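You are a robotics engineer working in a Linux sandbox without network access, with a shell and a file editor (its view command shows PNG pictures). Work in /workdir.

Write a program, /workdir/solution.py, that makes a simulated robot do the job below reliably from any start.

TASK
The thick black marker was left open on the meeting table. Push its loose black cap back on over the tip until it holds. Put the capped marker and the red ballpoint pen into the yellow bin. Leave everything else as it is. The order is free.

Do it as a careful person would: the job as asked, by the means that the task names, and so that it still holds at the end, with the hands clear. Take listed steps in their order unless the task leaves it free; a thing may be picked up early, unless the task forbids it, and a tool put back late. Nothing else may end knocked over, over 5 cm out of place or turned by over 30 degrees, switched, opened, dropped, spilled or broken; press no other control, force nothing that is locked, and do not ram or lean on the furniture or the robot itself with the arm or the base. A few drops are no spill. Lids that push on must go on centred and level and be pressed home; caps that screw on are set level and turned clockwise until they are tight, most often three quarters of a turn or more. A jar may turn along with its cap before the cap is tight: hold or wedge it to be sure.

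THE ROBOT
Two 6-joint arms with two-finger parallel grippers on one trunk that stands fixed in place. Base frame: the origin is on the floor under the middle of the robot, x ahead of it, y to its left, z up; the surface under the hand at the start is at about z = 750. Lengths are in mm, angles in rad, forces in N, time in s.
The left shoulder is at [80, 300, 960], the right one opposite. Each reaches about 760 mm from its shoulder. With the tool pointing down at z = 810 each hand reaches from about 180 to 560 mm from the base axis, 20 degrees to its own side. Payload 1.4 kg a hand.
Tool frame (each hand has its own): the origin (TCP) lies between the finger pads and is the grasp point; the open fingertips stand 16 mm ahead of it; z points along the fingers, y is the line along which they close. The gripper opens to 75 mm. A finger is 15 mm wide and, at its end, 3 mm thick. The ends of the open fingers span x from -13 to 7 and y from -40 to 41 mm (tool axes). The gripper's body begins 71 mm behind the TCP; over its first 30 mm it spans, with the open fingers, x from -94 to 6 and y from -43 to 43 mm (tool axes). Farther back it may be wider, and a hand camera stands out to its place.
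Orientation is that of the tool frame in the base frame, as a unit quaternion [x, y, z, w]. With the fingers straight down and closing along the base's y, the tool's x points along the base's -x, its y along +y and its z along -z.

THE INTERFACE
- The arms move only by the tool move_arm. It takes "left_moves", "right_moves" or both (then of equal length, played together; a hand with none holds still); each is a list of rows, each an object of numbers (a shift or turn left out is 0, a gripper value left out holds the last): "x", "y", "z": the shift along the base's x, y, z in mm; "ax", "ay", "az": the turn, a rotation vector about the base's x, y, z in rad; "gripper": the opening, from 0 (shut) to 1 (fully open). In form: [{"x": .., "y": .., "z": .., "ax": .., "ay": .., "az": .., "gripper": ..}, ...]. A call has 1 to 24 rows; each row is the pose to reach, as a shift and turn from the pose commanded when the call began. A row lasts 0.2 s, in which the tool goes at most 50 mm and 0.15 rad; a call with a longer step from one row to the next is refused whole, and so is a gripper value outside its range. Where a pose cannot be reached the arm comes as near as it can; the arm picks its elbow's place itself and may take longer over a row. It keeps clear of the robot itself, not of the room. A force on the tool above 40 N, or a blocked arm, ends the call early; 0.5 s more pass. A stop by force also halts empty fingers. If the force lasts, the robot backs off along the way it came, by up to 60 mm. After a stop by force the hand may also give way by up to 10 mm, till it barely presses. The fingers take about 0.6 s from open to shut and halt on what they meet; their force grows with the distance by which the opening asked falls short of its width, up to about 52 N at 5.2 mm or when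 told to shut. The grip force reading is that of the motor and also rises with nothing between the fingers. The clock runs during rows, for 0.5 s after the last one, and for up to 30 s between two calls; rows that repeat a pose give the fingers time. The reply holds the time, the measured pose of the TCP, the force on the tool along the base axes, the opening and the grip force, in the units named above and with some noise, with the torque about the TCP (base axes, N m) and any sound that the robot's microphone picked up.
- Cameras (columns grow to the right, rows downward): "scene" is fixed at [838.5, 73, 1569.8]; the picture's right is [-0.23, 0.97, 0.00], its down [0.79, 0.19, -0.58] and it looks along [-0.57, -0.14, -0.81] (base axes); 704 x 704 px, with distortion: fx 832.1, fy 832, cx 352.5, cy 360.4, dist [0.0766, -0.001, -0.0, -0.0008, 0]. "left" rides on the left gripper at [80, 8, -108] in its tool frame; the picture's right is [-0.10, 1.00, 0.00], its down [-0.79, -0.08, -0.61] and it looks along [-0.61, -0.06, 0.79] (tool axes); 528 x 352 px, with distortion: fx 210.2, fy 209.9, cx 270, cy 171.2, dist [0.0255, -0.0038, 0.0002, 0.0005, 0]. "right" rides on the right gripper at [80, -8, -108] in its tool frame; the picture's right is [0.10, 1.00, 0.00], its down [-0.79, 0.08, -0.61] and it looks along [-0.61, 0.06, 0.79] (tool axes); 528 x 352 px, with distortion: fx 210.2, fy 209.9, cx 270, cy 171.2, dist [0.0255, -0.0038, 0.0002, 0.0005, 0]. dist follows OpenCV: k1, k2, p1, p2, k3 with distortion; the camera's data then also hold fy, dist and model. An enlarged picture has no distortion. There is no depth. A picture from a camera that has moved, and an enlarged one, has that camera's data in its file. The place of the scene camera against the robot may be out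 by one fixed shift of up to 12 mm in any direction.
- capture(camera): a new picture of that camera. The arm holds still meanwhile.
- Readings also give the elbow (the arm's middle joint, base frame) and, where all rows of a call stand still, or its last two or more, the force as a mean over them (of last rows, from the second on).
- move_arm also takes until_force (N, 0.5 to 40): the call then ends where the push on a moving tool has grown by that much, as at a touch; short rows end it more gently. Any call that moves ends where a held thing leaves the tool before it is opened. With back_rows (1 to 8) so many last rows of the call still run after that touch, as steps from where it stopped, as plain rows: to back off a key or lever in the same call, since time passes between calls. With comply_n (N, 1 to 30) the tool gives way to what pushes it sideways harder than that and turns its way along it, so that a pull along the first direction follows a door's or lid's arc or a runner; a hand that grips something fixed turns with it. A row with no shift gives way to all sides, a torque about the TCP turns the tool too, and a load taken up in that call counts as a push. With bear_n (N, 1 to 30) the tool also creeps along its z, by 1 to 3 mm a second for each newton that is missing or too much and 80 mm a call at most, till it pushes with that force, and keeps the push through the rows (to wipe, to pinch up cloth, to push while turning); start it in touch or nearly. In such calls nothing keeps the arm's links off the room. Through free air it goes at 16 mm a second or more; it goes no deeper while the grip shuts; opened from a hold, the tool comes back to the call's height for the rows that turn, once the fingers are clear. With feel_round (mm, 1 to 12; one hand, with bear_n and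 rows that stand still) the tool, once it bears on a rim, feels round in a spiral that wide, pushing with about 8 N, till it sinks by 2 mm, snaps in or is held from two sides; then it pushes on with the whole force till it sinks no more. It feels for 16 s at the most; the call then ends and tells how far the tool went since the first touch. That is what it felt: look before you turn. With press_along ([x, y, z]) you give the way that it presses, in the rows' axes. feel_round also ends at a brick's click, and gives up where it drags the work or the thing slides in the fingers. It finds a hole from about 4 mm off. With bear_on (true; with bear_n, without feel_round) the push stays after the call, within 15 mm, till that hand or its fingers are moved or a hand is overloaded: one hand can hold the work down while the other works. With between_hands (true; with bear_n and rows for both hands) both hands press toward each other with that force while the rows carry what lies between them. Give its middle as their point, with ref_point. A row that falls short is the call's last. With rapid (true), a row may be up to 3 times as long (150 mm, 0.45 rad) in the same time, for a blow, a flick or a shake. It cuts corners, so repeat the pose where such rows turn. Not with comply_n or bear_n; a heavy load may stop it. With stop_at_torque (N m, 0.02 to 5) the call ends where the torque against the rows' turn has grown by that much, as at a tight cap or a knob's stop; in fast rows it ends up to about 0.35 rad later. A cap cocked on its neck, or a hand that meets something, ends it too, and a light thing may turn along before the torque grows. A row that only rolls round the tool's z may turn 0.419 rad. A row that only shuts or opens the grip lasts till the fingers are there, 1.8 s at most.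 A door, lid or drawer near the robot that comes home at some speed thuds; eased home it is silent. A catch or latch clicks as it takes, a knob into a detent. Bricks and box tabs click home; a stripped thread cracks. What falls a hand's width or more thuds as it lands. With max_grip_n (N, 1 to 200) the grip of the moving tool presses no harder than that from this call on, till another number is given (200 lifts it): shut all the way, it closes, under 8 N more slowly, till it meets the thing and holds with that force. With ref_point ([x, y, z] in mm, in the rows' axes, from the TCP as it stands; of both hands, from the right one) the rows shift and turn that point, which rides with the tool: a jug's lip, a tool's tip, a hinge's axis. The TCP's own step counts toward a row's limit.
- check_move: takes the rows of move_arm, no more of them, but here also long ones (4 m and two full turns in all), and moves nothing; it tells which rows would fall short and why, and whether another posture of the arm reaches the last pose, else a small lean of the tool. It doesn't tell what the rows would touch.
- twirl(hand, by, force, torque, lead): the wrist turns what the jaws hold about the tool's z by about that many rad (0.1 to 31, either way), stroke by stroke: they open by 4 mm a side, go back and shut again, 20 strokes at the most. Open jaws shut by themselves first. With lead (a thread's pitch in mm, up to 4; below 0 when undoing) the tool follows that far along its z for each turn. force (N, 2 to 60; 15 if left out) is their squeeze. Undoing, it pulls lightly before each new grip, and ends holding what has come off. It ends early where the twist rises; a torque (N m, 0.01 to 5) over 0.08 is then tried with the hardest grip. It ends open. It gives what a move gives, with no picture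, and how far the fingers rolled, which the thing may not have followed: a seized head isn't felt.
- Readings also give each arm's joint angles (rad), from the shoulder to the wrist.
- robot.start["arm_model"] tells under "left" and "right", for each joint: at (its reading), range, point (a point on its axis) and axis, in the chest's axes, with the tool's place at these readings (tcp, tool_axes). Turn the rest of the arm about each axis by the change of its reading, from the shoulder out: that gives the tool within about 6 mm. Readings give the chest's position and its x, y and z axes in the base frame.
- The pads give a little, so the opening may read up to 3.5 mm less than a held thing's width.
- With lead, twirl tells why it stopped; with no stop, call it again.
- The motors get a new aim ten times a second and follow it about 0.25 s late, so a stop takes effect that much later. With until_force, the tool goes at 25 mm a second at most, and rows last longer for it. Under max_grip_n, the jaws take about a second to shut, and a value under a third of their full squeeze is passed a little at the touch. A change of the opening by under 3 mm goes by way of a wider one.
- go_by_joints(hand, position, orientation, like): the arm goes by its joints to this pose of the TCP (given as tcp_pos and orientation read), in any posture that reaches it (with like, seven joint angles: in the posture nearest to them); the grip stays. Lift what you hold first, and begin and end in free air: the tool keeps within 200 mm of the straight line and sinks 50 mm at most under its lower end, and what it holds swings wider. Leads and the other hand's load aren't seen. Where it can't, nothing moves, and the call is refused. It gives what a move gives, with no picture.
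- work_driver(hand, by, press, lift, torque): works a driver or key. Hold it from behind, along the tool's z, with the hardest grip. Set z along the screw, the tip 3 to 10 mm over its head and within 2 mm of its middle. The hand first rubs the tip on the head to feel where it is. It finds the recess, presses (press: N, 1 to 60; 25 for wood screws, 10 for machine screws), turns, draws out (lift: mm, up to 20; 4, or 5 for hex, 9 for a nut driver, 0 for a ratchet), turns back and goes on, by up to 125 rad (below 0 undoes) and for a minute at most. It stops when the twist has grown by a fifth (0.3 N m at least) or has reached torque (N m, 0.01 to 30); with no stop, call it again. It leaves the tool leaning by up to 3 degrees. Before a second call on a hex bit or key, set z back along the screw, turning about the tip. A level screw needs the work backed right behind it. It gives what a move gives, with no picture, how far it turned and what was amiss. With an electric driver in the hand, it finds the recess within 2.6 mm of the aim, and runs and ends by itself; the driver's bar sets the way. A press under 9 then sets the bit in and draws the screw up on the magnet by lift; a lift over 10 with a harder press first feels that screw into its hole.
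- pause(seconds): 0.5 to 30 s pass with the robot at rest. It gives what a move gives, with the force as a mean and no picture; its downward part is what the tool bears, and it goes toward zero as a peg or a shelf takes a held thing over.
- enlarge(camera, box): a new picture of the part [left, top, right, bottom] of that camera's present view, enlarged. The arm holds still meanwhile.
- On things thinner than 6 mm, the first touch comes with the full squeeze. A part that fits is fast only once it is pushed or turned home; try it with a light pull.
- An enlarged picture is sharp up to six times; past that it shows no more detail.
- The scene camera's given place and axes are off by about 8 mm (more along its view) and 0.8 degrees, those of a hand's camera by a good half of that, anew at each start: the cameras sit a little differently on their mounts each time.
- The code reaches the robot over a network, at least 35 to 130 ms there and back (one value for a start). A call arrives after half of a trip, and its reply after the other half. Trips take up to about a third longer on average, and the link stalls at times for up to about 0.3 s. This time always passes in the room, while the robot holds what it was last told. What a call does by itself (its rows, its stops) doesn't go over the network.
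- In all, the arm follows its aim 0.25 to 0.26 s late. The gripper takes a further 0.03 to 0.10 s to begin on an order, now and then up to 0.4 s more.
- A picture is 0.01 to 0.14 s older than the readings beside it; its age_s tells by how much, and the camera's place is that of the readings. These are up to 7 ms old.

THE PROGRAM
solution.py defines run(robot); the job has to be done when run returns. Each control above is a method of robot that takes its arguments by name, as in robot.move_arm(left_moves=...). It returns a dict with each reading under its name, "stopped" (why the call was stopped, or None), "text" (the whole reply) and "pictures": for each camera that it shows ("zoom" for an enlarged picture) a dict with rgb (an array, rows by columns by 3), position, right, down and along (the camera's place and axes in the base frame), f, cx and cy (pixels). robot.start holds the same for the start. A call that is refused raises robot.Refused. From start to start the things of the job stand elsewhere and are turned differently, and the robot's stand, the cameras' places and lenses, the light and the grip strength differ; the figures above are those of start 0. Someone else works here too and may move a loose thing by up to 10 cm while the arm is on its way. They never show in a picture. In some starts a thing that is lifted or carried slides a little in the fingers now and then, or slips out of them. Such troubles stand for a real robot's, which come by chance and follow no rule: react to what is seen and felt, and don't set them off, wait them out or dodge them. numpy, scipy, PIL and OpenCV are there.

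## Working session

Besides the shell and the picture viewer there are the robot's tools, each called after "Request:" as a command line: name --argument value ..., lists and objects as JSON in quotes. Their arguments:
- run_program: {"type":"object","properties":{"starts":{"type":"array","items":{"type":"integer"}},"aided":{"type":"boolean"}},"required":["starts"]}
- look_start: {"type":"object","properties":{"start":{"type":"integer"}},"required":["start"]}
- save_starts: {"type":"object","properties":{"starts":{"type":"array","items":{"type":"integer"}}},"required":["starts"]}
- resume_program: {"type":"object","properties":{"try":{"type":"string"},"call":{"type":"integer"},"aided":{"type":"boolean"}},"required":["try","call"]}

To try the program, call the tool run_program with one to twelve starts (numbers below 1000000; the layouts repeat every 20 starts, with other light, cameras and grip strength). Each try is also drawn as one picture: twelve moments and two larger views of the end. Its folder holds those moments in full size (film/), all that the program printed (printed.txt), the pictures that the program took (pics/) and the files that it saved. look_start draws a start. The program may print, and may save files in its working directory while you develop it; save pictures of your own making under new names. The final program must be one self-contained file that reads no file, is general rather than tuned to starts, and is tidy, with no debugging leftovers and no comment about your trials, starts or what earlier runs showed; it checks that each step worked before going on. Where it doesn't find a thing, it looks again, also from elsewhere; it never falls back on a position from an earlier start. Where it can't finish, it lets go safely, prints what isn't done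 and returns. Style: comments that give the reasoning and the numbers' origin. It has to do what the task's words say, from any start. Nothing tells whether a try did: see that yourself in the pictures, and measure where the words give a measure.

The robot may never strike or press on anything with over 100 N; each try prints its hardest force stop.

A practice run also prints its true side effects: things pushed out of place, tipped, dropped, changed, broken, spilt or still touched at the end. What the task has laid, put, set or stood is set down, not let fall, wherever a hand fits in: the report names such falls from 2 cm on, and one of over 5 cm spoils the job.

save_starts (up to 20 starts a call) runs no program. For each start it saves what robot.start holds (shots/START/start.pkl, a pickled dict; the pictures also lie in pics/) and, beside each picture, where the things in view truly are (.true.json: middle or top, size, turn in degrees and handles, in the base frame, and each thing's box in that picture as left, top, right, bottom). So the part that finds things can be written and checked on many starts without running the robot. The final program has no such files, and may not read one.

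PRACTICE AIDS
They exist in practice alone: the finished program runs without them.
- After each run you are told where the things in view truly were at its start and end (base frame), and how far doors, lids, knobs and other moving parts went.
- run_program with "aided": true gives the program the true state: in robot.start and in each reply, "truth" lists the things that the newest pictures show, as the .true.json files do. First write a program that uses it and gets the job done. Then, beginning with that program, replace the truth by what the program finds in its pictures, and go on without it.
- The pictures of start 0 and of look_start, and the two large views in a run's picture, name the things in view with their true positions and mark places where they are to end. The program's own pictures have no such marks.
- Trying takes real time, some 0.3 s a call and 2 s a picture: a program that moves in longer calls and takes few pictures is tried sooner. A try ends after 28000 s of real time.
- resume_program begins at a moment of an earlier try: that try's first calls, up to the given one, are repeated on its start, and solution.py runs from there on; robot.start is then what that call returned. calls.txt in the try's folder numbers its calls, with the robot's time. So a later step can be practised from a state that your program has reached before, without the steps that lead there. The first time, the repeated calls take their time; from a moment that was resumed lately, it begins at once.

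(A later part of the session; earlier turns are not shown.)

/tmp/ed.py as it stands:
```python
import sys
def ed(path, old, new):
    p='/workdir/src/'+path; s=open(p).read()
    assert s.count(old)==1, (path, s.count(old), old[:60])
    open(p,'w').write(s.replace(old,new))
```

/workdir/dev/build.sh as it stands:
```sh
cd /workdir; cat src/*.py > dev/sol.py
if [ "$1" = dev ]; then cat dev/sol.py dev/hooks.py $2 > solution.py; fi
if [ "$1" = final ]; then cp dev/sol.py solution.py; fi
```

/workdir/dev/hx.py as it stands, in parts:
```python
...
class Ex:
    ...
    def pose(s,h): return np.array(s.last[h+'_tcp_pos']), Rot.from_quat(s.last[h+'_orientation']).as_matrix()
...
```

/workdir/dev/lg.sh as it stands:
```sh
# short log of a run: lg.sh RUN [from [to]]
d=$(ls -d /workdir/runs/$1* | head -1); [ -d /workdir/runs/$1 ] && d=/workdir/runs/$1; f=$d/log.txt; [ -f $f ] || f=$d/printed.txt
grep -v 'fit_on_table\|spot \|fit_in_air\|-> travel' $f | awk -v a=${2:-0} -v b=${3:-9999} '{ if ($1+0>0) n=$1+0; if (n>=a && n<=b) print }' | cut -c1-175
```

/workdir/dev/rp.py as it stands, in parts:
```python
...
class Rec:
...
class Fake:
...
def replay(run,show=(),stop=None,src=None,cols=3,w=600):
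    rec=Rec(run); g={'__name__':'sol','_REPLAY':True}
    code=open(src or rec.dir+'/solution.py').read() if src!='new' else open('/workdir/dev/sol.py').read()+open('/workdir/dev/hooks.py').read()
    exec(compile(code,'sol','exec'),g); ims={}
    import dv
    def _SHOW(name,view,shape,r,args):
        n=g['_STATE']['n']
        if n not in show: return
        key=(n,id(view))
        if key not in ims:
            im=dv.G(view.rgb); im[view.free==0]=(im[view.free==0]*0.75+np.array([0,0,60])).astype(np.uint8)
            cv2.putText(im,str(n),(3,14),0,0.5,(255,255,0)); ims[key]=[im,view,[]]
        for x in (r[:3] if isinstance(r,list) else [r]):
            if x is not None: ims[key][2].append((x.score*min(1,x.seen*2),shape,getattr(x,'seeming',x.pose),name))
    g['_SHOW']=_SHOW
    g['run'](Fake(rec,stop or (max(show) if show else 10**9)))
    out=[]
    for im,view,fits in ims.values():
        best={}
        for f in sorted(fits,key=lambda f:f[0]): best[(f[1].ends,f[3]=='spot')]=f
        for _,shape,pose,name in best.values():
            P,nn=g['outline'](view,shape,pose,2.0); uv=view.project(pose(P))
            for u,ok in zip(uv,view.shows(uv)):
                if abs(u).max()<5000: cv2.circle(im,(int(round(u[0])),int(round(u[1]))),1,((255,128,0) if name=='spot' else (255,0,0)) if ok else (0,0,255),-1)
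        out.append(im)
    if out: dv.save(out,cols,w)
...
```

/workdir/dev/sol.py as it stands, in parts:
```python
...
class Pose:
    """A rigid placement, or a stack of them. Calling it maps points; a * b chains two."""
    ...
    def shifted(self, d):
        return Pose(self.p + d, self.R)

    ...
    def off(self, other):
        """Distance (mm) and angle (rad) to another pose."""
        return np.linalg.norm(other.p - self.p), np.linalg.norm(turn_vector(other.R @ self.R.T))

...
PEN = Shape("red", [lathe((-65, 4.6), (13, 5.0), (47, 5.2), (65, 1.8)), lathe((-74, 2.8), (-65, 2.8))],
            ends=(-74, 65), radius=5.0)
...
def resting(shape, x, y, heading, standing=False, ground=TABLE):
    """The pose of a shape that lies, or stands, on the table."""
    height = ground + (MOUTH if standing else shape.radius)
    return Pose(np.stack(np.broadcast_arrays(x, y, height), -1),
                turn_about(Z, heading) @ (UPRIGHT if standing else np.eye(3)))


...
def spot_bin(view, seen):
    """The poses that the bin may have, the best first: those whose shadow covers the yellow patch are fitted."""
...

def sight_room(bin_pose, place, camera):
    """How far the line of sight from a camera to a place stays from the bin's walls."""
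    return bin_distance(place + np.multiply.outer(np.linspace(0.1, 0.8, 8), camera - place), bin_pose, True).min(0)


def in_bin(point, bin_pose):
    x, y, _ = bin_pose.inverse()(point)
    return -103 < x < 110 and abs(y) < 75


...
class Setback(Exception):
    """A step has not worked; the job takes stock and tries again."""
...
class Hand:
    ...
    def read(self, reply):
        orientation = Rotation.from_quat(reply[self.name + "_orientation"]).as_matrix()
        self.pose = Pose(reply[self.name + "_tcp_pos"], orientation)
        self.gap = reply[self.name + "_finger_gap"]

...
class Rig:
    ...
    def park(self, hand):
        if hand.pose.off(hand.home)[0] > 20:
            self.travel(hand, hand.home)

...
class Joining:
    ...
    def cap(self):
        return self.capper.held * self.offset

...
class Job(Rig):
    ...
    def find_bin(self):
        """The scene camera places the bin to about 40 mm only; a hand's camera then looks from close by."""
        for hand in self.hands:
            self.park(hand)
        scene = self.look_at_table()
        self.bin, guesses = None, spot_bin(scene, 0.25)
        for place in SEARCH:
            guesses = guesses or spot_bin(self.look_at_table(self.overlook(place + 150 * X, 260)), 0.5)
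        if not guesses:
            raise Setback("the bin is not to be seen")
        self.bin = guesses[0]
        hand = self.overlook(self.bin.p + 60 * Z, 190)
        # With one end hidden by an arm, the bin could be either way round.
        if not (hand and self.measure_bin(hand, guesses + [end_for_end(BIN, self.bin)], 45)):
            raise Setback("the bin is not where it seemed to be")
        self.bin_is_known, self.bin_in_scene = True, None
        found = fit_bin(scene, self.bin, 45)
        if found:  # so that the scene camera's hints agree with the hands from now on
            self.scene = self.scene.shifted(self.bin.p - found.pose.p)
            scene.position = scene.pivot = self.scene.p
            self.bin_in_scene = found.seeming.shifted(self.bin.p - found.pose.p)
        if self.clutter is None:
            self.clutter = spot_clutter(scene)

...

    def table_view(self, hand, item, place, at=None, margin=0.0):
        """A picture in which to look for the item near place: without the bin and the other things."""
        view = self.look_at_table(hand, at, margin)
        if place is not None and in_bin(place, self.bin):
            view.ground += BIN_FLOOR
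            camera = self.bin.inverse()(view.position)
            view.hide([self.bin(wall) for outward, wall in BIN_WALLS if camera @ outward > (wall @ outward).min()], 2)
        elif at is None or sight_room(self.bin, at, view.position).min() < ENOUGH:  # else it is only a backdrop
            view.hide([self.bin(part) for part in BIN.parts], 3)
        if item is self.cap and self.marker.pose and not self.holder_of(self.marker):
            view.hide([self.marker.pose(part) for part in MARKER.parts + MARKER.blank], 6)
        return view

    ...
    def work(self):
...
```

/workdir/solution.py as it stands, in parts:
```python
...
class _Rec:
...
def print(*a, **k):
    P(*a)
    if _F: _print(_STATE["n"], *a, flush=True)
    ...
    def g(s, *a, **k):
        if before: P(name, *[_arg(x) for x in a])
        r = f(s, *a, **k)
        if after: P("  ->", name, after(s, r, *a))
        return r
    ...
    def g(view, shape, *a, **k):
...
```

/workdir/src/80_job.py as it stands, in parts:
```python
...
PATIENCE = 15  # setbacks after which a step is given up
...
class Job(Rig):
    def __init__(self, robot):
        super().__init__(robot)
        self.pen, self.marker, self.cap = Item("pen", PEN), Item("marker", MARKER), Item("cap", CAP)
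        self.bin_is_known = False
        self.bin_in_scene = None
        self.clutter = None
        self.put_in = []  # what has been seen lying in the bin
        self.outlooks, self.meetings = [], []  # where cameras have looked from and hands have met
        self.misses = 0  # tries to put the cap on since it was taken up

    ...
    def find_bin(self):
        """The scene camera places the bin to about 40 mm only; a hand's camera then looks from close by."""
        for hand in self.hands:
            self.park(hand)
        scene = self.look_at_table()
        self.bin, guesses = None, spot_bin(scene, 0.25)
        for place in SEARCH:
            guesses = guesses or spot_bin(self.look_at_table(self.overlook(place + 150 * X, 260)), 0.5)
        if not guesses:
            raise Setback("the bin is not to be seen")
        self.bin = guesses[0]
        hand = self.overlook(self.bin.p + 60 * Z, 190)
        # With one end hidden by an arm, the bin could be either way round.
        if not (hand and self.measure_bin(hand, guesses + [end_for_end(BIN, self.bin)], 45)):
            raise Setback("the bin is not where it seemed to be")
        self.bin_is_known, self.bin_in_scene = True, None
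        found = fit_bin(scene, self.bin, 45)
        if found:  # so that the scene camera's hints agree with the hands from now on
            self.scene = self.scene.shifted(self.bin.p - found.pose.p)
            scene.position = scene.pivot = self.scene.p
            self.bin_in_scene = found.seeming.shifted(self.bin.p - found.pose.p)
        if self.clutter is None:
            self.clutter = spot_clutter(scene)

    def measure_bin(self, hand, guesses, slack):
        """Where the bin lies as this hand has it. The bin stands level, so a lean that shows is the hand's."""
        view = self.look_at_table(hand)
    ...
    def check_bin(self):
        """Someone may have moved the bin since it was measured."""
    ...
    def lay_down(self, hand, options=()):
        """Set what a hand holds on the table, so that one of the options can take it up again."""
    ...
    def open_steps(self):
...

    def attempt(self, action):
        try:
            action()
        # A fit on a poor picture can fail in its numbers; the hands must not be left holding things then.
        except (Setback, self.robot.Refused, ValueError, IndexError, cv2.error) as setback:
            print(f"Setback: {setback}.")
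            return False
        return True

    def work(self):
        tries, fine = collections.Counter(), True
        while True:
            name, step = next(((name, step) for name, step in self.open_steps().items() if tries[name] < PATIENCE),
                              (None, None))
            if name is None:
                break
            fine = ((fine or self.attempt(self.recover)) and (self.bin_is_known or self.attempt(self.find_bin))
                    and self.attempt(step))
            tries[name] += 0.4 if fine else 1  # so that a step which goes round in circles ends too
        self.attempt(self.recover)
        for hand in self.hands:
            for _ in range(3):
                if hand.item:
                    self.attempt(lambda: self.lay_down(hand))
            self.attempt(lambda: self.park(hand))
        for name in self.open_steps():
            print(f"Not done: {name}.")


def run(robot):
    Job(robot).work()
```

```bash
cd /workdir && python - <<'EOF'
import sys; sys.path.insert(0,'/tmp')
from ed import ed
ed('80_job.py','''            self.scene = self.scene.shifted(self.bin.p - found.pose.p)
            scene.position = scene.pivot = self.scene.p
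            self.bin_in_scene = found.seeming.shifted(self.bin.p - found.pose.p)
''','''            self.scene = self.scene.shifted(self.bin.p - found.seeming.p)
            scene.position = scene.pivot = self.scene.p
            self.bin_in_scene = Pose(self.bin.p, found.seeming.R)
''')
EOF
bash dev/build.sh; cd dev; cat > t50.py <<'EOF'
"""replay an old run, and at each confirm also evaluate the new confirm on the same picture"""
import rp,sys,re,copy,numpy as np
new={'__name__':'n'}; exec(open('sol.py').read(),new)
def go(run,calls=None):
    rec=rp.Rec(run); g={'__name__':'sol','_REPLAY':True}
    exec(compile(open(rec.dir+'/solution.py').read(),'sol','exec'),g)
    g['P']=lambda *a:None
    old=g['Job'].confirm
    import inspect,textwrap
    src=open('/workdir/src/80_job.py').read()
    def method(name):
        a=src.index('    def %s('%name); b=src.index('\n    def ',a+5); d={}; exec(textwrap.dedent(src[a:b]),g,d); return d[name]
    a=open('/workdir/src/40_arms.py').read(); exec(a[a.index('def sight_room'):a.index('def in_bin')],g)
    nc,tv=method('confirm'),method('table_view')
    def confirm(s,hand,item,guess):
        fake=s.robot.r; n=fake.n; N=g['_STATE']['n']; was=item.pose,item.shape
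        otv=g['Job'].table_view; g['Job'].table_view=tv
        try: rn=nc(s,hand,item,guess)
        except g['Setback'] as e: rn=str(e)
        g['Job'].table_view=otv
        pn=item.pose; item.pose,item.shape=was; fake.n=n; g['_STATE']['n']=N
        r=old(s,hand,item,guess)
        d=item.pose.off(pn) if r and rn is True else (0,0)
        if r!=rn or d[0]>4 or d[1]>0.1: print(run,n+1,item.name,'old',r,g['_d'](item.pose),'new',rn,g['_d'](pn),flush=True)
        g['cnt']=g.get('cnt',0)+1
        return r
    g['Job'].confirm=confirm
    g['run'](rp.Fake(rec)); print(run,'confirms',g.get('cnt'),flush=True)
for r in sys.argv[1:]: go(r)
EOF
(timeout 560 python t50.py 025_start141 025_start155 > /tmp/o0.txt 2>&1 &  timeout 560 python t50.py 025_start135 025_start139 025_start143 025_start148 025_start150 025_start129 > /tmp/o1.txt 2>&1; wait); grep -v -E "^ |Traceback" /tmp/o0.txt /tmp/o1.txt
```

```text
/tmp/o0.txt:025_start141 192 marker old False [605.6 -13.8 764.4] hd28 el0 new True [593.6 4.4 762.8] hd32 el0
/tmp/o0.txt:025_start141 confirms 10
/tmp/o0.txt:025_start155 confirms 27
/tmp/o1.txt:025_start135 176 marker old False [571.0 -92.1 764.4] hd26 el0 new True [567.1 -78.9 762.8] hd27 el0
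/tmp/o1.txt:025_start135 confirms 8
/tmp/o1.txt:025_start139 confirms 6
/tmp/o1.txt:025_start143 183 marker old True [639.2 -116.0 764.8] hd161 el0 new True [623.4 -107.6 763.9] hd-16 el0
/tmp/o1.txt:025_start143 confirms 7
/tmp/o1.txt:025_start148 confirms 7
/tmp/o1.txt:025_start150 40 pen old True [563.9 26.0 761.1] hd-18 el0 new True [560.2 30.4 761.1] hd161 el0
/tmp/o1.txt:025_start150 191 marker old True [576.2 -66.5 765.7] hd-10 el0 new True [558.1 -57.2 768.5] hd-9 el0
/tmp/o1.txt:025_start150 confirms 7
/tmp/o1.txt:025_start129 confirms 10
```

```bash
cd /workdir && cat > dev/e8.py <<'EOF'
def _experiment(robot):
    job = Job(robot)
    job.put_in.append(job.pen); job.pen.pose = resting(PEN, 900, 0, 0)
    k = int(abs(robot.start["pictures"]["scene"]["position"][0]) * 10) % 3
    so = standing_options; st = dict(n=0)
    def so2(hands, leans):
        if 10 in leans:
            if k == 0 and not job.cap.regrasps:
                job.cap.regrasps = 1; return so(hands, (45,))[:0]
            return so(hands, (45,))
        return so(hands, (-30,))
    globals()["standing_options"] = so2
    print("MODE", k)
    steps = job.open_steps
    job.open_steps = lambda: {n: s for n, s in steps().items() if "cap" in n}
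    job.work()
_MAX = 220
EOF
bash dev/build.sh dev dev/e8.py
```

```text
(no output)
```

Request:
run_program --starts '[0,2,4,6,7,9]' --aided true

```text
start 0: the program ran to its end; ended at 196 s after 131 calls; force stops 0; side effects: none; picture: runs/026_start0/film.png
truly, at the start (base frame, mm): permanent marker middle [369.0, 152.0, 758.0], turned -97.0 degrees; parts bin middle [564.0, 4.0, 805.0], turned -98.0 degrees; ballpoint pen middle [424.0, -187.0, 755.0], turned -70.0 degrees; red pen button middle [358.0, -212.0, 755.0], slid to -0.0 (shut 0.0, open 5.0); pencil middle [510.0, 219.0, 754.0], turned -85.0 degrees; marker cap middle [351.0, -50.0, 771.0], turned -90.0 degrees; ballpoint pen middle [620.0, 645.0, 755.0], turned 169.0 degrees
truly, at the end (base frame, mm): permanent marker middle [298.0, 199.0, 761.0], turned 172.0 degrees; parts bin middle [564.0, 4.0, 805.0], turned -98.0 degrees; ballpoint pen middle [424.0, -187.0, 755.0], turned -70.0 degrees; red pen button middle [358.0, -212.0, 755.0], slid to -0.0 (shut 0.0, open 5.0); pencil middle [510.0, 219.0, 754.0], turned -85.0 degrees; marker cap middle [288.0, 146.0, 761.0], turned 169.0 degrees
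truly, parts that move: red pen button slides from 0 (shut) to 5 (open) mm: -0 at the start, -0 to -0 on the way, -0 at the end; cable box lid turns from 0 (shut) to 105 (open) degrees: -0 at the start, -0 to -0 on the way, -0 at the end
0 MODE 0

start 2: the program ran to its end; ended at 182 s after 118 calls; force stops 0; side effects: none; picture: runs/026_start2/film.png
truly, at the start (base frame, mm): permanent marker middle [319.0, 102.0, 758.0], turned -97.0 degrees; parts bin middle [567.0, -110.0, 805.0], turned 88.0 degrees; ballpoint pen middle [374.0, -237.0, 755.0], turned -70.0 degrees; red pen button middle [308.0, -262.0, 755.0], slid to -0.0 (shut 0.0, open 5.0); pencil middle [460.0, 169.0, 754.0], turned -85.0 degrees; marker cap middle [301.0, -100.0, 771.0], turned -90.0 degrees; ballpoint pen middle [570.0, 595.0, 755.0], turned 169.0 degrees; cable box lid middle [706.0, -100.0, 748.0], turned to -0.0 degrees (shut 0.0, open 105.0); ballpoint pen middle [657.0, 618.0, 755.0], turned 26.0 degrees; clear pen button middle [584.0, 665.0, 755.0], slid to -0.0 (shut 0.0, open 5.0)
truly, at the end (base frame, mm): permanent marker middle [379.0, 238.0, 759.0], turned 11.0 degrees; parts bin middle [567.0, -110.0, 805.0], turned 88.0 degrees; ballpoint pen middle [374.0, -237.0, 755.0], turned -70.0 degrees; red pen button middle [308.0, -262.0, 755.0], slid to -0.0 (shut 0.0, open 5.0); marker cap middle [391.0, 184.0, 758.0], turned -169.0 degrees; pencil middle [460.0, 169.0, 754.0], turned -85.0 degrees; cable box lid middle [706.0, -100.0, 748.0], turned to -0.0 degrees (shut 0.0, open 105.0)
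truly, parts that move: red pen button slides from 0 (shut) to 5 (open) mm: -0 at the start, -0 to -0 on the way, -0 at the end; cable box lid turns from 0 (shut) to 105 (open) degrees: -0 at the start, -0 to -0 on the way, -0 at the end; clear pen button slides from 0 (shut) to 5 (open) mm: -0 at the start, -0 to -0 on the way, -0 at the end; white pen button slides from 0 (shut) to 5 (open) mm: -0 at the start, -0 to -0 on the way, -0 at the end
0 MODE 0
57 Setback: the cap is no longer where it was.

start 4: the program ran to its end; ended at 201 s after 122 calls; force stops 0; side effects: none; picture: runs/026_start4/film.png
truly, at the start (base frame, mm): permanent marker middle [369.0, 152.0, 758.0], turned -97.0 degrees; parts bin middle [591.0, -94.0, 805.0], turned -93.0 degrees; ballpoint pen middle [424.0, -187.0, 755.0], turned -70.0 degrees; red pen button middle [358.0, -212.0, 755.0], slid to -0.0 (shut 0.0, open 5.0); pencil middle [510.0, 219.0, 754.0], turned -85.0 degrees; marker cap middle [351.0, -50.0, 771.0], turned -90.0 degrees; ballpoint pen middle [620.0, 645.0, 755.0], turned 169.0 degrees
truly, at the end (base frame, mm): permanent marker middle [290.0, 118.0, 759.0], turned -29.0 degrees; parts bin middle [584.0, -17.0, 805.0], turned -92.0 degrees; ballpoint pen middle [424.0, -187.0, 755.0], turned -70.0 degrees; red pen button middle [358.0, -212.0, 755.0], slid to -0.0 (shut 0.0, open 5.0); pencil middle [510.0, 219.0, 754.0], turned -85.0 degrees; marker cap middle [265.0, 69.0, 758.0], turned 151.0 degrees
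truly, parts that move: red pen button slides from 0 (shut) to 5 (open) mm: -0 at the start, -0 to -0 on the way, -0 at the end; cable box lid turns from 0 (shut) to 105 (open) degrees: -0 at the start, -0 to -0 on the way, -0 at the end
0 MODE 2
7 Setback: the bin has been moved.
11 Setback: the bin is not where it seemed to be.

start 6: the program ran to its end; ended at 170 s after 121 calls; force stops 0; side effects: none; picture: runs/026_start6/film.png
truly, at the start (base frame, mm): permanent marker middle [319.0, 202.0, 758.0], turned -97.0 degrees; parts bin middle [581.0, -41.0, 805.0], turned 103.0 degrees; ballpoint pen middle [374.0, -137.0, 755.0], turned -70.0 degrees; pencil middle [460.0, 269.0, 754.0], turned -85.0 degrees; red pen button middle [308.0, -162.0, 755.0], slid to -0.0 (shut 0.0, open 5.0); marker cap middle [301.0, 0.0, 771.0], turned -90.0 degrees; cable box lid middle [706.0, 0.0, 748.0], turned to -0.0 degrees (shut 0.0, open 105.0)
truly, at the end (base frame, mm): permanent marker middle [342.0, 239.0, 759.0], turned 9.0 degrees; parts bin middle [581.0, -41.0, 805.0], turned 103.0 degrees; ballpoint pen middle [374.0, -137.0, 755.0], turned -70.0 degrees; pencil middle [460.0, 269.0, 754.0], turned -85.0 degrees; marker cap middle [352.0, 186.0, 758.0], turned -171.0 degrees; red pen button middle [308.0, -162.0, 755.0], slid to -0.0 (shut 0.0, open 5.0)
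truly, parts that move: red pen button slides from 0 (shut) to 5 (open) mm: -0 at the start, -0 to -0 on the way, -0 at the end; cable box lid turns from 0 (shut) to 105 (open) degrees: -0 at the start, -0 to -0 on the way, -0 at the end
0 MODE 2

start 7: the program ran to its end; ended at 157 s after 99 calls; force stops 0; side effects: black marker is still touched; picture: runs/026_start7/film.png
truly, at the start (base frame, mm): permanent marker middle [369.0, 152.0, 758.0], turned -97.0 degrees; parts bin middle [542.0, -11.0, 805.0], turned 0.0 degrees; ballpoint pen middle [424.0, -187.0, 755.0], turned -70.0 degrees; red pen button middle [358.0, -212.0, 755.0], slid to -0.0 (shut 0.0, open 5.0); pencil middle [510.0, 219.0, 754.0], turned -85.0 degrees; marker cap middle [351.0, -50.0, 771.0], turned -90.0 degrees; ballpoint pen middle [620.0, 645.0, 755.0], turned 169.0 degrees
truly, at the end (base frame, mm): permanent marker middle [414.0, 301.0, 882.0], turned -77.0 degrees; parts bin middle [553.0, -66.0, 805.0], turned 0.0 degrees; ballpoint pen middle [424.0, -187.0, 755.0], turned -70.0 degrees; marker cap middle [365.0, 301.0, 859.0], turned 75.0 degrees; red pen button middle [358.0, -212.0, 755.0], slid to -0.0 (shut 0.0, open 5.0); pencil middle [510.0, 219.0, 754.0], turned -85.0 degrees
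truly, parts that move: red pen button slides from 0 (shut) to 5 (open) mm: -0 at the start, -0 to -0 on the way, -0 at the end; cable box lid turns from 0 (shut) to 105 (open) degrees: -0 at the start, -0 to -0 on the way, -0 at the end
0 MODE 1
94 Setback: the bin has been moved.
96 Setback: the bin has been moved.
98 Setback: the bin has been moved.

start 9: the program ran to its end; ended at 209 s after 145 calls; force stops 0; side effects: none; picture: runs/026_start9/film.png
truly, at the start (base frame, mm): permanent marker middle [319.0, 152.0, 758.0], turned -97.0 degrees; parts bin middle [489.0, -22.0, 805.0], turned -87.0 degrees; ballpoint pen middle [374.0, -187.0, 755.0], turned -70.0 degrees; pencil middle [460.0, 219.0, 754.0], turned -85.0 degrees; red pen button middle [308.0, -212.0, 755.0], slid to -0.0 (shut 0.0, open 5.0); marker cap middle [301.0, -50.0, 771.0], turned -90.0 degrees; ballpoint pen middle [570.0, 645.0, 755.0], turned 169.0 degrees; cable box lid middle [706.0, -50.0, 748.0], turned to -0.0 degrees (shut 0.0, open 105.0); white pen button middle [688.0, 605.0, 755.0], slid to -0.0 (shut 0.0, open 5.0)
truly, at the end (base frame, mm): permanent marker middle [291.0, 156.0, 761.0], turned -13.0 degrees; parts bin middle [489.0, -22.0, 805.0], turned -87.0 degrees; ballpoint pen middle [374.0, -187.0, 755.0], turned -70.0 degrees; pencil middle [460.0, 219.0, 754.0], turned -85.0 degrees; red pen button middle [308.0, -212.0, 755.0], slid to -0.0 (shut 0.0, open 5.0); marker cap middle [279.0, 103.0, 761.0], turned 168.0 degrees; cable box lid middle [706.0, -50.0, 748.0], turned to -0.0 degrees (shut 0.0, open 105.0)
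truly, parts that move: red pen button slides from 0 (shut) to 5 (open) mm: -0 at the start, -0 to -0 on the way, -0 at the end; cable box lid turns from 0 (shut) to 105 (open) degrees: -0 at the start, -0 to -0 on the way, -0 at the end; white pen button slides from 0 (shut) to 5 (open) mm: -0 at the start, -0 to -0 on the way, -0 at the end
0 MODE 0
```

```bash
cd /workdir && head -50 runs/026_start4/log.txt | cut -c1-170; bash dev/lg.sh 026_start2 40 85 | cut -c1-200;  grep -E "^ 5[67] " runs/026_start2/log.txt | cut -c1-170
```

```text
  0    0.0 MODE 2
  0    0.0 find_bin
  1    0.0         fit_on_table yellow (0, 0) 0.89/1.00 [602.3 -96.4 752.7] hd-93 el0 v [ 8.5  4.6  2.7  0.1 -0.2  0.4]
  1    0.0         fit_on_table yellow (0, 0) 0.16/1.00 [579.2 -81.8 750.2] hd17 el0 v [-7.7  9.2  0.2  0.9  0.1  0.1]
  1    0.0         fit_on_table yellow (0, 0) 0.61/1.00 [595.3 -94.7 751.2] hd86 el0 v [ 1.5 -5.8  1.2 -0.1  0.   0. ]
  1    0.0         fit_on_table yellow (0, 0) 0.19/1.00 [581.6 -87.7 750.2] hd-162 el0 v [-5.3  6.3  0.2  0.8  0.1  0.1]
  1    0.0 overlook [602. -96. 813.] 190.0
  3    7.2   -> travel right [565.7 -232.9 940.0] hd75 lean41 off 0.8
  4    7.2         fit_on_table yellow (0, 0) 0.93/0.48 [581.7 -16.2 750.8] hd-90 el0 v [-20.6  80.2  -1.9   2.6  -1.1  -1.1]
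  4    7.2         fit_on_table yellow (0, 0) 0.93/0.48 [580.9 -16.1 750.5] hd-90 el0 v [-0.8  0.1 -0.3 -0.3 -1.1 -1.7]
  4    7.2         fit_on_table yellow (0, 0) 0.73/0.48 [583.8 -18.6 750.0] hd89 el0 v [-11.6  76.1  -1.2   2.7  -0.6  -0. ]
  4    7.2         fit_on_table yellow (0, 0) 0.73/0.48 [583.6 -18.8 749.9] hd89 el0 v [-0.2 -0.2 -0.1  0.  -0.6 -0.1]
  4    7.2         fit_on_table yellow (0, 0) 0.72/0.49 [583.8 -17.8 750.9] hd89 el0 v [-18.6  78.6  -1.8   2.7  -0.9  -0. ]
  4    7.2         fit_on_table yellow (0, 0) 0.72/0.49 [583.3 -17.6 750.8] hd89 el0 v [-0.5  0.2 -0.1  0.  -1.  -0.2]
  4    7.2   -> measure_bin True [580.9 -16.1 750.5] hd-90 el0 tilt [-1.1 -1.7  0. ] TRUE [584.0, -17.0, 805.0] yaw -92.0 tilt 0
  4    7.2         fit_on_table yellow (0, 0) 0.43/1.00 [596.2 -84.7 751.6] hd-93 el0 v [ 15.3 -68.7   1.1  -2.4  -0.    0. ]
  4    7.2         fit_on_table yellow (0, 0) 0.89/1.00 [601.0 -94.7 753.0] hd-93 el0 v [ 4.8 -9.9  1.5  0.1 -0.3  0.4]
  4    7.2   -> find_bin [580.9 -16.1 750.5] hd-90 el0 TRUE [584.0, -17.0, 805.0] yaw -92.0 tilt 0
  4    7.2 put_cap_on
  4    7.2 find marker
  6   14.8   -> travel right [400.0 -302.5 885.1] hd-179 lean0 off 1.8
  7   14.8         fit_on_table yellow (0, 0) 0.30/1.00 [571.0 -4.8 749.4] hd-92 el0 v [-9.9 11.2 -1.1  0.9  0.1  0. ]
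  7   14.8 Setback: the bin has been moved.
  7   14.8 recover
  7   14.8 find_bin
  8   14.8         fit_on_table yellow (0, 0) 0.90/1.00 [573.5 64.1 748.3] hd-92 el0 v [ 0.2  1.9 -1.7 -0.  -0.1  0. ]
  8   14.8         fit_on_table yellow (0, 0) 0.16/1.00 [559.5 77.1 750.1] hd20 el0 v [-1.9 11.9  0.1  4.   0.2  0. ]
  8   14.8         fit_on_table yellow (0, 0) 0.60/1.00 [572.4 62.9 748.3] hd87 el0 v [-0.9 -4.3 -1.7  2.3 -0.1 -0.1]
  8   14.8         fit_on_table yellow (0, 0) 0.19/1.00 [563.8 72.6 750.0] hd-162 el0 v [ 2.5  5.4  0.   0.8  0.1 -0. ]
  8   14.8 overlook [574.  64. 808.] 190.0
 10   22.4   -> travel left [529.8 231.8 974.4] hd-74 lean42 off 2.7
 11   22.4         fit_on_table yellow (0, 0) 0.26/0.66 [587.6 58.8 748.8] hd-97 el0 v [14.1 -5.3  0.5 -4.9 -0.8 -0.4]
 11   22.4         fit_on_table yellow (0, 0) 0.30/0.58 [584.7 58.9 749.4] hd-94 el0 v [-2.9  0.1  0.6  2.8 -1.7 -0.7]
 11   22.4         fit_on_table yellow (0, 0) 0.49/0.54 [583.5 12.0 749.6] hd82 el0 v [  9.9 -52.1   1.3  -5.3  -1.4   0.8]
 11   22.4         fit_on_table yellow (0, 0) 0.50/0.53 [584.7 11.6 749.8] hd82 el0 v [ 1.2 -0.4  0.2  0.  -1.7  1.3]
 11   22.4   -> measure_bin False [573.5 64.1 748.3] hd-92 el0 tilt [0. 0. 0.] TRUE [584.0, -17.0, 805.0] yaw -92.0 tilt 0
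 11   22.4 Setback: the bin is not where it seemed to be.
 11   22.4 recover
 11   22.4 find_bin
 13   29.7   -> travel left [397.5 298.0 885.7] hd179 lean0 off 0.9
 14   29.7         fit_on_table yellow (0, 0) 0.90/1.00 [573.2 64.0 748.2] hd-92 el0 v [ 0.4  1.8 -1.8 -1.5 -0.1 -0. ]
 14   29.7         fit_on_table yellow (0, 0) 0.18/1.00 [554.5 82.6 750.3] hd16 el0 v [-4.4  5.4  0.3  0.4  0.1  0.1]
 14   29.7         fit_on_table yellow (0, 0) 0.60/1.00 [572.4 62.9 748.3] hd87 el0 v [-0.4 -4.4 -1.7  2.3 -0.1 -0.1]
 14   29.7         fit_on_table yellow (0, 0) 0.19/1.00 [569.3 53.7 749.9] hd-162 el0 v [ 3.4 -8.5 -0.1  1.5 -0.1 -0.1]
 14   29.7 overlook [573.  64. 808.] 190.0
 16   37.8   -> travel left [449.0 -4.2 937.8] hd30 lean41 off 3.5
 17   37.8         fit_on_table yellow (0, 0) 0.94/0.72 [588.1 -19.2 747.2] hd-93 el0 v [ 14.9 -83.2  -1.   -1.3   0.2   3.2]
 17   37.8         fit_on_table yellow (0, 0) 0.93/0.72 [586.5 -18.3 747.8] hd-94 el0 v [-1.5  0.9  0.6 -1.  -0.7  3.2]
 17   37.8         fit_on_table yellow (0, 0) 0.58/0.72 [587.0 14.9 744.9] hd86 el0 v [ 13.8 -49.1  -3.4  -1.2   0.4   2.2]
 17   37.8         fit_on_table yellow (0, 0) 0.58/0.73 [587.5 15.2 744.6] hd86 el0 v [ 0.5  0.3 -0.3  0.1  0.4  2.2]
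 41   69.0   -> track 0.95 [298.6 158.6 756.9] hd-99 el0 TRUE [300.0, 160.0, 758.0] yaw 80.0 tilt 90
 43   72.3   -> touch_down [295.7 146.3 769.5] hd-99 lean22 vs goal [-0.8  0.4  2.8] F [-2.3, 0.0, 7.0]
 45   76.3   -> shut left 15.8
 47   78.1   -> check_grasp left True grasp [-16.1 -0.0 6.1] hd0 el22 held [300.1 158.4 811.8] hd-99 el0 TRUE [302.0, 160.0, 813.0] yaw 170.0 tilt 90
 47   78.1 put_cap_on
 47   78.1 find cap
 50   82.0 overlook [ 310. -102.  771.]
 53   85.5   -> confirm True [300.8 -103.1 769.5] hd0 el-90 TRUE [301.0, -100.0, 771.0] yaw -90.0 tilt 0
 53   85.5 pick cap right grasp [-2.0 0.0 13.5] hd180 el60 lim 99
 57   93.9 Setback: the cap is no longer where it was.
 57   93.9 recover
 57   93.9 put_cap_on
 57   93.9 find cap
 58   93.9   -> confirm False [300.8 -103.1 769.5] hd0 el-90 TRUE [301.0, -100.0, 771.0] yaw -90.0 tilt 0
 58   93.9 overlook [ 301. -103.  750.]
 61   98.9   -> confirm True [312.5 -99.6 764.5] hd0 el-90 TRUE [301.0, -100.0, 771.0] yaw -90.0 tilt 0
 61   98.9 pick cap right grasp [-2.0 0.0 13.5] hd0 el45 lim 99
 64  105.5   -> track 0.89 [301.3 -93.3 766.6] hd0 el-90 TRUE [301.0, -100.0, 771.0] yaw -90.0 tilt 0
 66  107.1   -> track 0.86 [299.1 -98.3 769.3] hd0 el-90 TRUE [301.0, -100.0, 771.0] yaw -90.0 tilt 0
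 68  108.8   -> track 0.92 [300.7 -93.3 765.8] hd0 el-90 TRUE [301.0, -100.0, 771.0] yaw -90.0 tilt 0
 71  113.2   -> shut right 19.2
 73  115.0   -> check_grasp right True grasp [-0.9 2.2 11.9] hd0 el45 held [299.1 -93.1 822.2] hd6 el-89 TRUE [302.0, -100.0, 826.0] yaw -86.0 tilt 4
 73  115.0 put_cap_on
 78  131.4   -> check_grasp left True grasp [-15.5 0.4 6.6] hd-1 el22 held [296.6 165.3 874.9] hd-53 el34 TRUE [300.0, 165.0, 874.0] yaw -132.0 tilt 53
 79  131.4   -> sight None gap 53.8 miss 72.9 angle 0.8 ahead 0.0 offset [-5.8  4.9 18.2] [0. 0. 0.]
 82  133.9   -> measure True gap 11.4 miss 9.4 angle 0.4 ahead 0.0 offset [ 1.   3.5 11.2] [-0.  -0.3  3.6]
 56   93.9         fit_on_table yellow (0, 0) 0.87/0.73 [575.0 -111.4 749.8] hd88 el-1 v [-1.2  1.6  0.6  0.1 -0.1 -0.1]
 57   93.9         fit_on_table black (-21, 21.0) 0.65/1.00 [300.7 -101.1 766.4] hd0 el-90 v [-0.1  2.  -3.   0.  -0.1 -0.3]
 57   93.9 Setback: the cap is no longer where it was.
 57   93.9 recover
 57   93.9 put_cap_on
 57   93.9 find cap
```

```bash
cd /workdir && for s in 0 4 6 7 9; do echo == $s; bash dev/lg.sh 026_start$s | grep -E "pick cap|track.*el-9|check_grasp right|shut right|measure |holds|sight|touch_down.*right" | cut -c1-190; done
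```

```text
== 0
 53   86.1 pick cap right grasp [-2.0 0.0 13.5] hd180 el60 lim 99
 57   94.7   -> track 0.86 [343.0 -45.8 760.6] hd0 el-90 TRUE [351.0, -50.0, 771.0] yaw -90.0 tilt 0
 59   96.5   -> track 0.82 [342.9 -44.4 754.6] hd0 el-90 TRUE [351.0, -50.0, 771.0] yaw -90.0 tilt 0
 62   99.4   -> track 0.75 [341.3 -45.0 759.3] hd0 el-90 TRUE [351.0, -50.0, 771.0] yaw -90.0 tilt 0
 65  104.8   -> shut right 16.6
 67  106.6   -> check_grasp right True grasp [-2.4 1.1 12.5] hd177 el56 held [341.9 -42.0 817.8] hd152 el-86 TRUE [352.0, -48.0, 828.0] yaw -101.0 tilt 1
 70  108.8   -> check_grasp right True grasp [-2.3 1.0 12.4] hd177 el56 held [349.9 -80.4 824.8] hd58 el-89 TRUE [358.0, -84.0, 837.0] yaw -121.0 tilt 4
 76  116.6 pick cap right grasp [-2.0 0.0 13.5] hd0 el45 lim 99
 79  122.4   -> track 0.92 [367.6 -66.9 767.9] hd0 el-90 TRUE [359.0, -85.0, 771.0] yaw -121.0 tilt 0
 81  123.9   -> track 0.88 [362.2 -70.6 772.1] hd0 el-90 TRUE [359.0, -85.0, 771.0] yaw -121.0 tilt 0
 83  125.6   -> track 0.81 [361.7 -72.6 774.6] hd0 el-90 TRUE [359.0, -85.0, 771.0] yaw -121.0 tilt 0
 86  130.8   -> shut right 19.4
 88  132.6   -> check_grasp right True grasp [-1.6 2.3 8.2] hd-1 el44 held [357.4 -72.1 836.3] hd-63 el-89 TRUE [358.0, -81.0, 830.0] yaw -119.0 tilt 1
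 94  147.6   -> sight None gap 56.6 miss 59.9 angle 2.1 ahead 0.0 offset [-6.3  5.4 16.5] [0. 0. 0.]
 98  150.9   -> measure True gap 14.3 miss 10.0 angle 4.6 ahead 0.0 offset [-2.2  7.1  7.1] [-0.1  2.1  4.4]
102  153.7   -> measure True gap 6.9 miss 1.2 angle 0.3 ahead 0.0 offset [0.7 5.9 7.8] [-0.1  1.8  4.4]
107  158.1   -> measure True gap -17.4 miss 1.1 angle 0.5 ahead 0.0 offset [0.6 7.2 6.8] [-0.1  2.2  4.5]
115  168.9   -> holds True gap -33.8 miss 2.3 angle 0.7 ahead -2.1 offset [0.6 7.2 6.8] [-0.1  2.2  4.5]
== 4
 69  123.5 pick cap right grasp [-2.0 0.0 13.5] hd0 el45 lim 99
 72  128.4   -> track 0.97 [353.5 -38.9 776.9] hd0 el-90 TRUE [351.0, -50.0, 771.0] yaw -90.0 tilt 0
 75  131.2   -> track 0.97 [352.7 -39.1 776.9] hd0 el-90 TRUE [351.0, -50.0, 771.0] yaw -90.0 tilt 0
 77  133.0   -> track 0.98 [351.5 -39.1 776.8] hd0 el-90 TRUE [351.0, -50.0, 771.0] yaw -90.0 tilt 0
 79  137.0   -> shut right 16.9
 81  138.8   -> check_grasp right True grasp [-3.7 0.1 12.6] hd0 el47 held [353.9 -40.6 834.1] hd32 el-87 TRUE [353.0, -52.0, 827.0] yaw -83.0 tilt 1
 87  153.9   -> sight None gap 71.1 miss 68.0 angle 0.9 ahead 0.0 offset [-19.   -2.4  18.9] [0. 0. 0.]
 90  156.5   -> measure True gap 12.0 miss 16.8 angle 1.9 ahead 0.0 offset [-13.4   4.5   2.9] [-0.  -0.9  1.9]
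 94  159.8   -> measure True gap 7.7 miss 1.4 angle 0.5 ahead 0.0 offset [-12.1   4.9   3. ] [-0.  -0.9  2.3]
100  165.5   -> measure True gap -17.8 miss 1.5 angle 0.1 ahead 0.0 offset [-12.1   5.8   2.7] [-0.  -1.1  2.2]
107  175.8   -> holds True gap -32.4 miss 1.9 angle 0.4 ahead -3.1 offset [-12.1   5.8   2.7] [-0.  -1.1  2.2]
== 6
 52   82.5 pick cap right grasp [-2.0 0.0 13.5] hd0 el45 lim 99
 55   87.9   -> track 0.88 [300.4 13.7 772.5] hd0 el-90 TRUE [301.0, 0.0, 771.0] yaw -90.0 tilt 0
 57   89.5   -> track 0.84 [298.3 12.2 773.8] hd0 el-90 TRUE [301.0, 0.0, 771.0] yaw -90.0 tilt 0
 59   91.4   -> track 0.95 [297.8 14.6 772.3] hd0 el-90 TRUE [301.0, 0.0, 771.0] yaw -90.0 tilt 0
 61   95.2   -> shut right 19.2
 63   96.9   -> check_grasp right True grasp [-3.3 2.6 12.9] hd-1 el45 held [296.0 13.6 831.0] hd28 el-88 TRUE [300.0, 0.0, 828.0] yaw -86.0 tilt 4
 69  113.3   -> sight None gap 59.9 miss 58.2 angle 0.5 ahead 0.0 offset [-10.3  16.6  10.4] [0. 0. 0.]
 72  115.6   -> measure True gap 14.9 miss 10.0 angle 2.8 ahead 0.0 offset [-6.1 14.9 -1.6] [ 0.  -2.1  1.7]
 77  120.0   -> measure True gap 10.1 miss 2.4 angle 0.2 ahead 0.0 offset [-5.6 14.3 -0.2] [ 0.  -2.6  1.8]
 82  123.5   -> measure True gap 5.8 miss 2.6 angle 0.5 ahead 0.0 offset [-5.7 13.9  1.2] [ 0.  -2.5  1.8]
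 87  127.0   -> measure True gap 2.9 miss 2.1 angle 0.2 ahead 0.0 offset [-4.5 13.8  2.1] [ 0.  -2.6  1.8]
 92  130.5   -> measure True gap 6.9 miss 2.3 angle 0.2 ahead 0.0 offset [-4.8 13.5  2.4] [ 0.  -2.7  1.7]
 95  132.1   -> measure True gap 5.1 miss 0.3 angle 0.3 ahead 0.0 offset [-5.4 13.   2.5] [ 0.  -2.7  1.8]
100  136.5   -> measure False gap -16.1 miss 1.2 angle 0.3 ahead 0.0 offset [-5.4 13.9  2.6] [ 0.  -2.6  1.5]
106  145.3   -> holds True gap -31.3 miss 2.6 angle 0.7 ahead -3.1 offset [-5.4 13.9  2.6] [ 0.  -2.6  1.5]
== 7
 49   85.6 pick cap right grasp [-2.0 0.0 13.5] hd0 el45 lim 99
 52   90.1   -> track 0.92 [352.1 -36.6 779.2] hd0 el-90 TRUE [351.0, -50.0, 771.0] yaw -90.0 tilt 0
 54   91.6   -> track 0.95 [350.2 -35.0 778.0] hd0 el-90 TRUE [351.0, -50.0, 771.0] yaw -90.0 tilt 0
 58   95.7   -> track 0.99 [350.0 -36.4 778.7] hd0 el-90 TRUE [351.0, -50.0, 771.0] yaw -90.0 tilt 0
 60   99.7   -> shut right 16.8
 62  101.5   -> check_grasp right True grasp [0.5 0.6 13.2] hd0 el43 held [350.0 -33.6 836.9] hd-99 el-89 TRUE [352.0, -49.0, 830.0] yaw -85.0 tilt 2
 68  116.8   -> sight None gap 59.5 miss 45.9 angle 0.5 ahead 0.0 offset [-10.7  22.4   7.6] [0. 0. 0.]
 71  119.2   -> measure True gap 16.3 miss 4.0 angle 2.5 ahead 0.0 offset [-8.8 20.2  1.6] [-0.   0.1  2.3]
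 75  122.1   -> measure True gap 2.4 miss 0.9 angle 0.7 ahead 0.0 offset [-6.9 19.9  2. ] [-0.   0.1  2.5]
 80  126.5   -> measure True gap -17.6 miss 0.7 angle 0.4 ahead 0.0 offset [-6.9 19.1  2.2] [-0.   0.4  2.7]
 88  138.6   -> holds True gap -33.5 miss 2.2 angle 0.6 ahead -2.5 offset [-6.9 19.1  2.2] [-0.   0.4  2.7]
== 9
 49   83.5 pick cap right grasp [-2.0 0.0 13.5] hd180 el60 lim 99
 52   89.7   -> track 0.80 [298.2 -51.6 762.7] hd0 el-90 TRUE [301.0, -50.0, 771.0] yaw -90.0 tilt 0
 54   91.5   -> track 0.74 [298.0 -50.6 760.6] hd0 el-90 TRUE [301.0, -50.0, 771.0] yaw -90.0 tilt 0
 56   93.5   -> track 0.78 [297.0 -49.5 763.4] hd0 el-90 TRUE [301.0, -50.0, 771.0] yaw -90.0 tilt 0
 61  101.0   -> shut right 18.4
 63  102.9   -> check_grasp right True grasp [-1.7 1.8 18.1] hd-179 el59 held [299.0 -48.0 818.3] hd71 el-88 TRUE [302.0, -47.0, 826.0] yaw -91.0 tilt 1
 66  105.1   -> check_grasp right True grasp [-1.6 1.8 18.3] hd-178 el59 held [320.7 -119.2 829.6] hd33 el-89 TRUE [323.0, -117.0, 840.0] yaw -91.0 tilt 0
 78  119.3 pick cap right grasp [-2.0 0.0 13.5] hd0 el45 lim 99
 81  123.3   -> track 0.84 [329.0 -108.1 766.9] hd0 el-90 TRUE [326.0, -115.0, 771.0] yaw -94.0 tilt 0
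 84  126.1   -> track 0.85 [327.5 -109.9 768.0] hd0 el-90 TRUE [326.0, -115.0, 771.0] yaw -94.0 tilt 0
 87  129.0   -> track 0.95 [326.0 -107.8 767.2] hd0 el-90 TRUE [326.0, -115.0, 771.0] yaw -94.0 tilt 0
 90  133.9   -> shut right 19.4
 92  135.8   -> check_grasp right True grasp [-3.2 2.4 13.3] hd0 el44 held [324.3 -106.2 826.5] hd-26 el-89 TRUE [325.0, -114.0, 830.0] yaw -93.0 tilt 1
 98  152.6   -> sight None gap 56.8 miss 69.4 angle 1.0 ahead 0.0 offset [-11.5  -5.2  15.8] [0. 0. 0.]
102  156.3   -> measure True gap 9.6 miss 16.1 angle 1.8 ahead 0.0 offset [-3.5 -1.3  1. ] [-0.   0.5  1.6]
105  158.5   -> measure True gap 10.3 miss 1.0 angle 0.7 ahead 0.0 offset [-3.2 -1.7  1.9] [-0.   0.5  2. ]
110  162.2   -> measure True gap 5.7 miss 2.0 angle 2.2 ahead 0.0 offset [-3.5 -1.8  2.2] [ 0.  -2.   1.3]
115  166.0   -> measure True gap 3.7 miss 1.6 angle 1.1 ahead 0.0 offset [-1.8 -1.3  3.6] [ 0.1 -3.7  1.1]
119  168.7   -> measure True gap 5.8 miss 0.5 angle 0.4 ahead 0.0 offset [-3.4 -0.8  3.3] [ 0.1 -4.2  0.6]
124  173.2   -> measure True gap -17.2 miss 0.8 angle 0.6 ahead 0.0 offset [-3.4 -0.7  3.7] [ 0.1 -3.6  0.5]
131  183.5   -> holds True gap -31.5 miss 2.9 angle 0.7 ahead -2.5 offset [-3.4 -0.7  3.7] [ 0.1 -3.6  0.5]
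```

```bash
cd /workdir && python - <<'EOF'
import sys; sys.path.insert(0,'/tmp')
from ed import ed
ed('80_job.py','''        self.bin, guesses = None, spot_bin(scene, 0.25)
''','''        guesses = spot_bin(scene, 0.25)
''')
ed('80_job.py','''        if found:  # so that the scene camera's hints agree with the hands from now on
            self.scene = self.scene.shifted(self.bin.p - found.seeming.p)
            scene.position = scene.pivot = self.scene.p
            self.bin_in_scene = Pose(self.bin.p, found.seeming.R)
''','''        if found:
            self.bin_in_scene = found.seeming
            self.park(hand)
            self.check_bin()
            # Both cameras have seen it in one place, so the scene camera can be made to agree with the hands.
            self.scene = self.scene.shifted(self.bin.p - found.seeming.p)
            scene.position = scene.pivot = self.scene.p
            self.bin_in_scene = Pose(self.bin.p, found.seeming.R)
''')
ed('80_job.py','''            self.bin_is_known = False
            raise Setback("the bin has been moved")
''','''            self.bin_is_known, self.bin_in_scene = False, None
            raise Setback("the bin has been moved")
''')
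s=open('/workdir/src/80_job.py').read()
a=s.index('    def attempt(self, action):'); b=s.index('def run(robot):')
s=s[:a]+'''    def attempt(self, action):
        try:
            action()
        # A fit on a poor picture can fail in its numbers; the hands must not be left holding things then.
        except (Setback, self.robot.Refused, ValueError, IndexError, cv2.error) as setback:
            print(f"Setback: {setback}.")
            return False
        return True

    def take_stock(self):
        """What has to come before a step: hands in free air, and the bin's place known."""
        return self.attempt(self.recover) and (self.bin_is_known or self.attempt(self.find_bin))

    def work(self):
        tries, fine = collections.Counter(), False
        while steps := [(name, step) for name, step in self.open_steps().items() if tries[name] < PATIENCE]:
            name, step = steps[0]
            fine = (fine or self.take_stock()) and self.attempt(step)
            tries[name] += 0.4 if fine else 1  # so that a step which goes round in circles ends too
        for hand in self.hands * 3:  # what cannot be finished is laid down
            if hand.item:
                self.take_stock()
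                self.attempt(lambda: hand.item and self.lay_down(hand))
        self.attempt(self.recover)
        for hand in self.hands:
            self.attempt(lambda: self.park(hand))
        for name in self.open_steps():
            print(f"Not done: {name}.")


'''+s[b:]
open('/workdir/src/80_job.py','w').write(s)
EOF
python --version; bash dev/build.sh; sed -n 1,75p src/80_job.py
```

```text
Python 3.13.15


# ---------------------------------------------------------------- the job

SURE = 0.8  # score of a thing's outline from close by; what only looks like it stays under this
PATIENCE = 15  # setbacks after which a step is given up
# Places to look at when the scene camera does not show a thing; each look covers about 250 mm.
SEARCH = [np.array([x, y, TABLE]) for x, y in ((350, 0), (350, 200), (350, -200), (260, 100), (260, -100),
                                               (520, 220), (520, -260), (320, 400), (320, -400), (560, 0),
                                               (500, 430), (500, -430))]


def ends_of(shape, pose):
    return pose(np.outer(shape.ends, X))


def end_for_end(shape, pose):
    return pose * Pose(sum(shape.ends) * X, turn(np.pi * Z))


class Job(Rig):
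    def __init__(self, robot):
        super().__init__(robot)
        self.pen, self.marker, self.cap = Item("pen", PEN), Item("marker", MARKER), Item("cap", CAP)
        self.bin_is_known = False
        self.bin_in_scene = None
        self.clutter = None
        self.put_in = []  # what has been seen lying in the bin
        self.outlooks, self.meetings = [], []  # where cameras have looked from and hands have met
        self.misses = 0  # tries to put the cap on since it was taken up

    def holder_of(self, item):
        return next((hand for hand in self.hands if hand.item is item), None)

    def go(self, hand, goal, gap=None):
        self.park(self.other(hand))
        self.travel(hand, goal, gap)

    def overlook(self, place, distance=110.0, slant=0.0):
        """Bring a hand's camera over a place. Gives that hand, or None if neither can get there."""
        choice = outlook(self, place, distance, slant, self.outlooks[-4:])
        if choice is None:
            return None
        hand, pose = choice
        self.outlooks.append((pose * hand.mount).p)
        self.go(hand, pose, None if hand.item else OPEN)
        return hand

    # ---- the bin

    def find_bin(self):
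        """The scene camera places the bin to about 40 mm only; a hand's camera then looks from close by."""
        for hand in self.hands:
            self.park(hand)
        scene = self.look_at_table()
        guesses = spot_bin(scene, 0.25)
        for place in SEARCH:
            guesses = guesses or spot_bin(self.look_at_table(self.overlook(place + 150 * X, 260)), 0.5)
        if not guesses:
            raise Setback("the bin is not to be seen")
        self.bin = guesses[0]
        hand = self.overlook(self.bin.p + 60 * Z, 190)
        # With one end hidden by an arm, the bin could be either way round.
        if not (hand and self.measure_bin(hand, guesses + [end_for_end(BIN, self.bin)], 45)):
            raise Setback("the bin is not where it seemed to be")
        self.bin_is_known, self.bin_in_scene = True, None
        found = fit_bin(scene, self.bin, 45)
        if found:
            self.bin_in_scene = found.seeming
            self.park(hand)
            self.check_bin()
            # Both cameras have seen it in one place, so the scene camera can be made to agree with the hands.
            self.scene = self.scene.shifted(self.bin.p - found.seeming.p)
            scene.position = scene.pivot = self.scene.p
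            self.bin_in_scene = Pose(self.bin.p, found.seeming.R)
```

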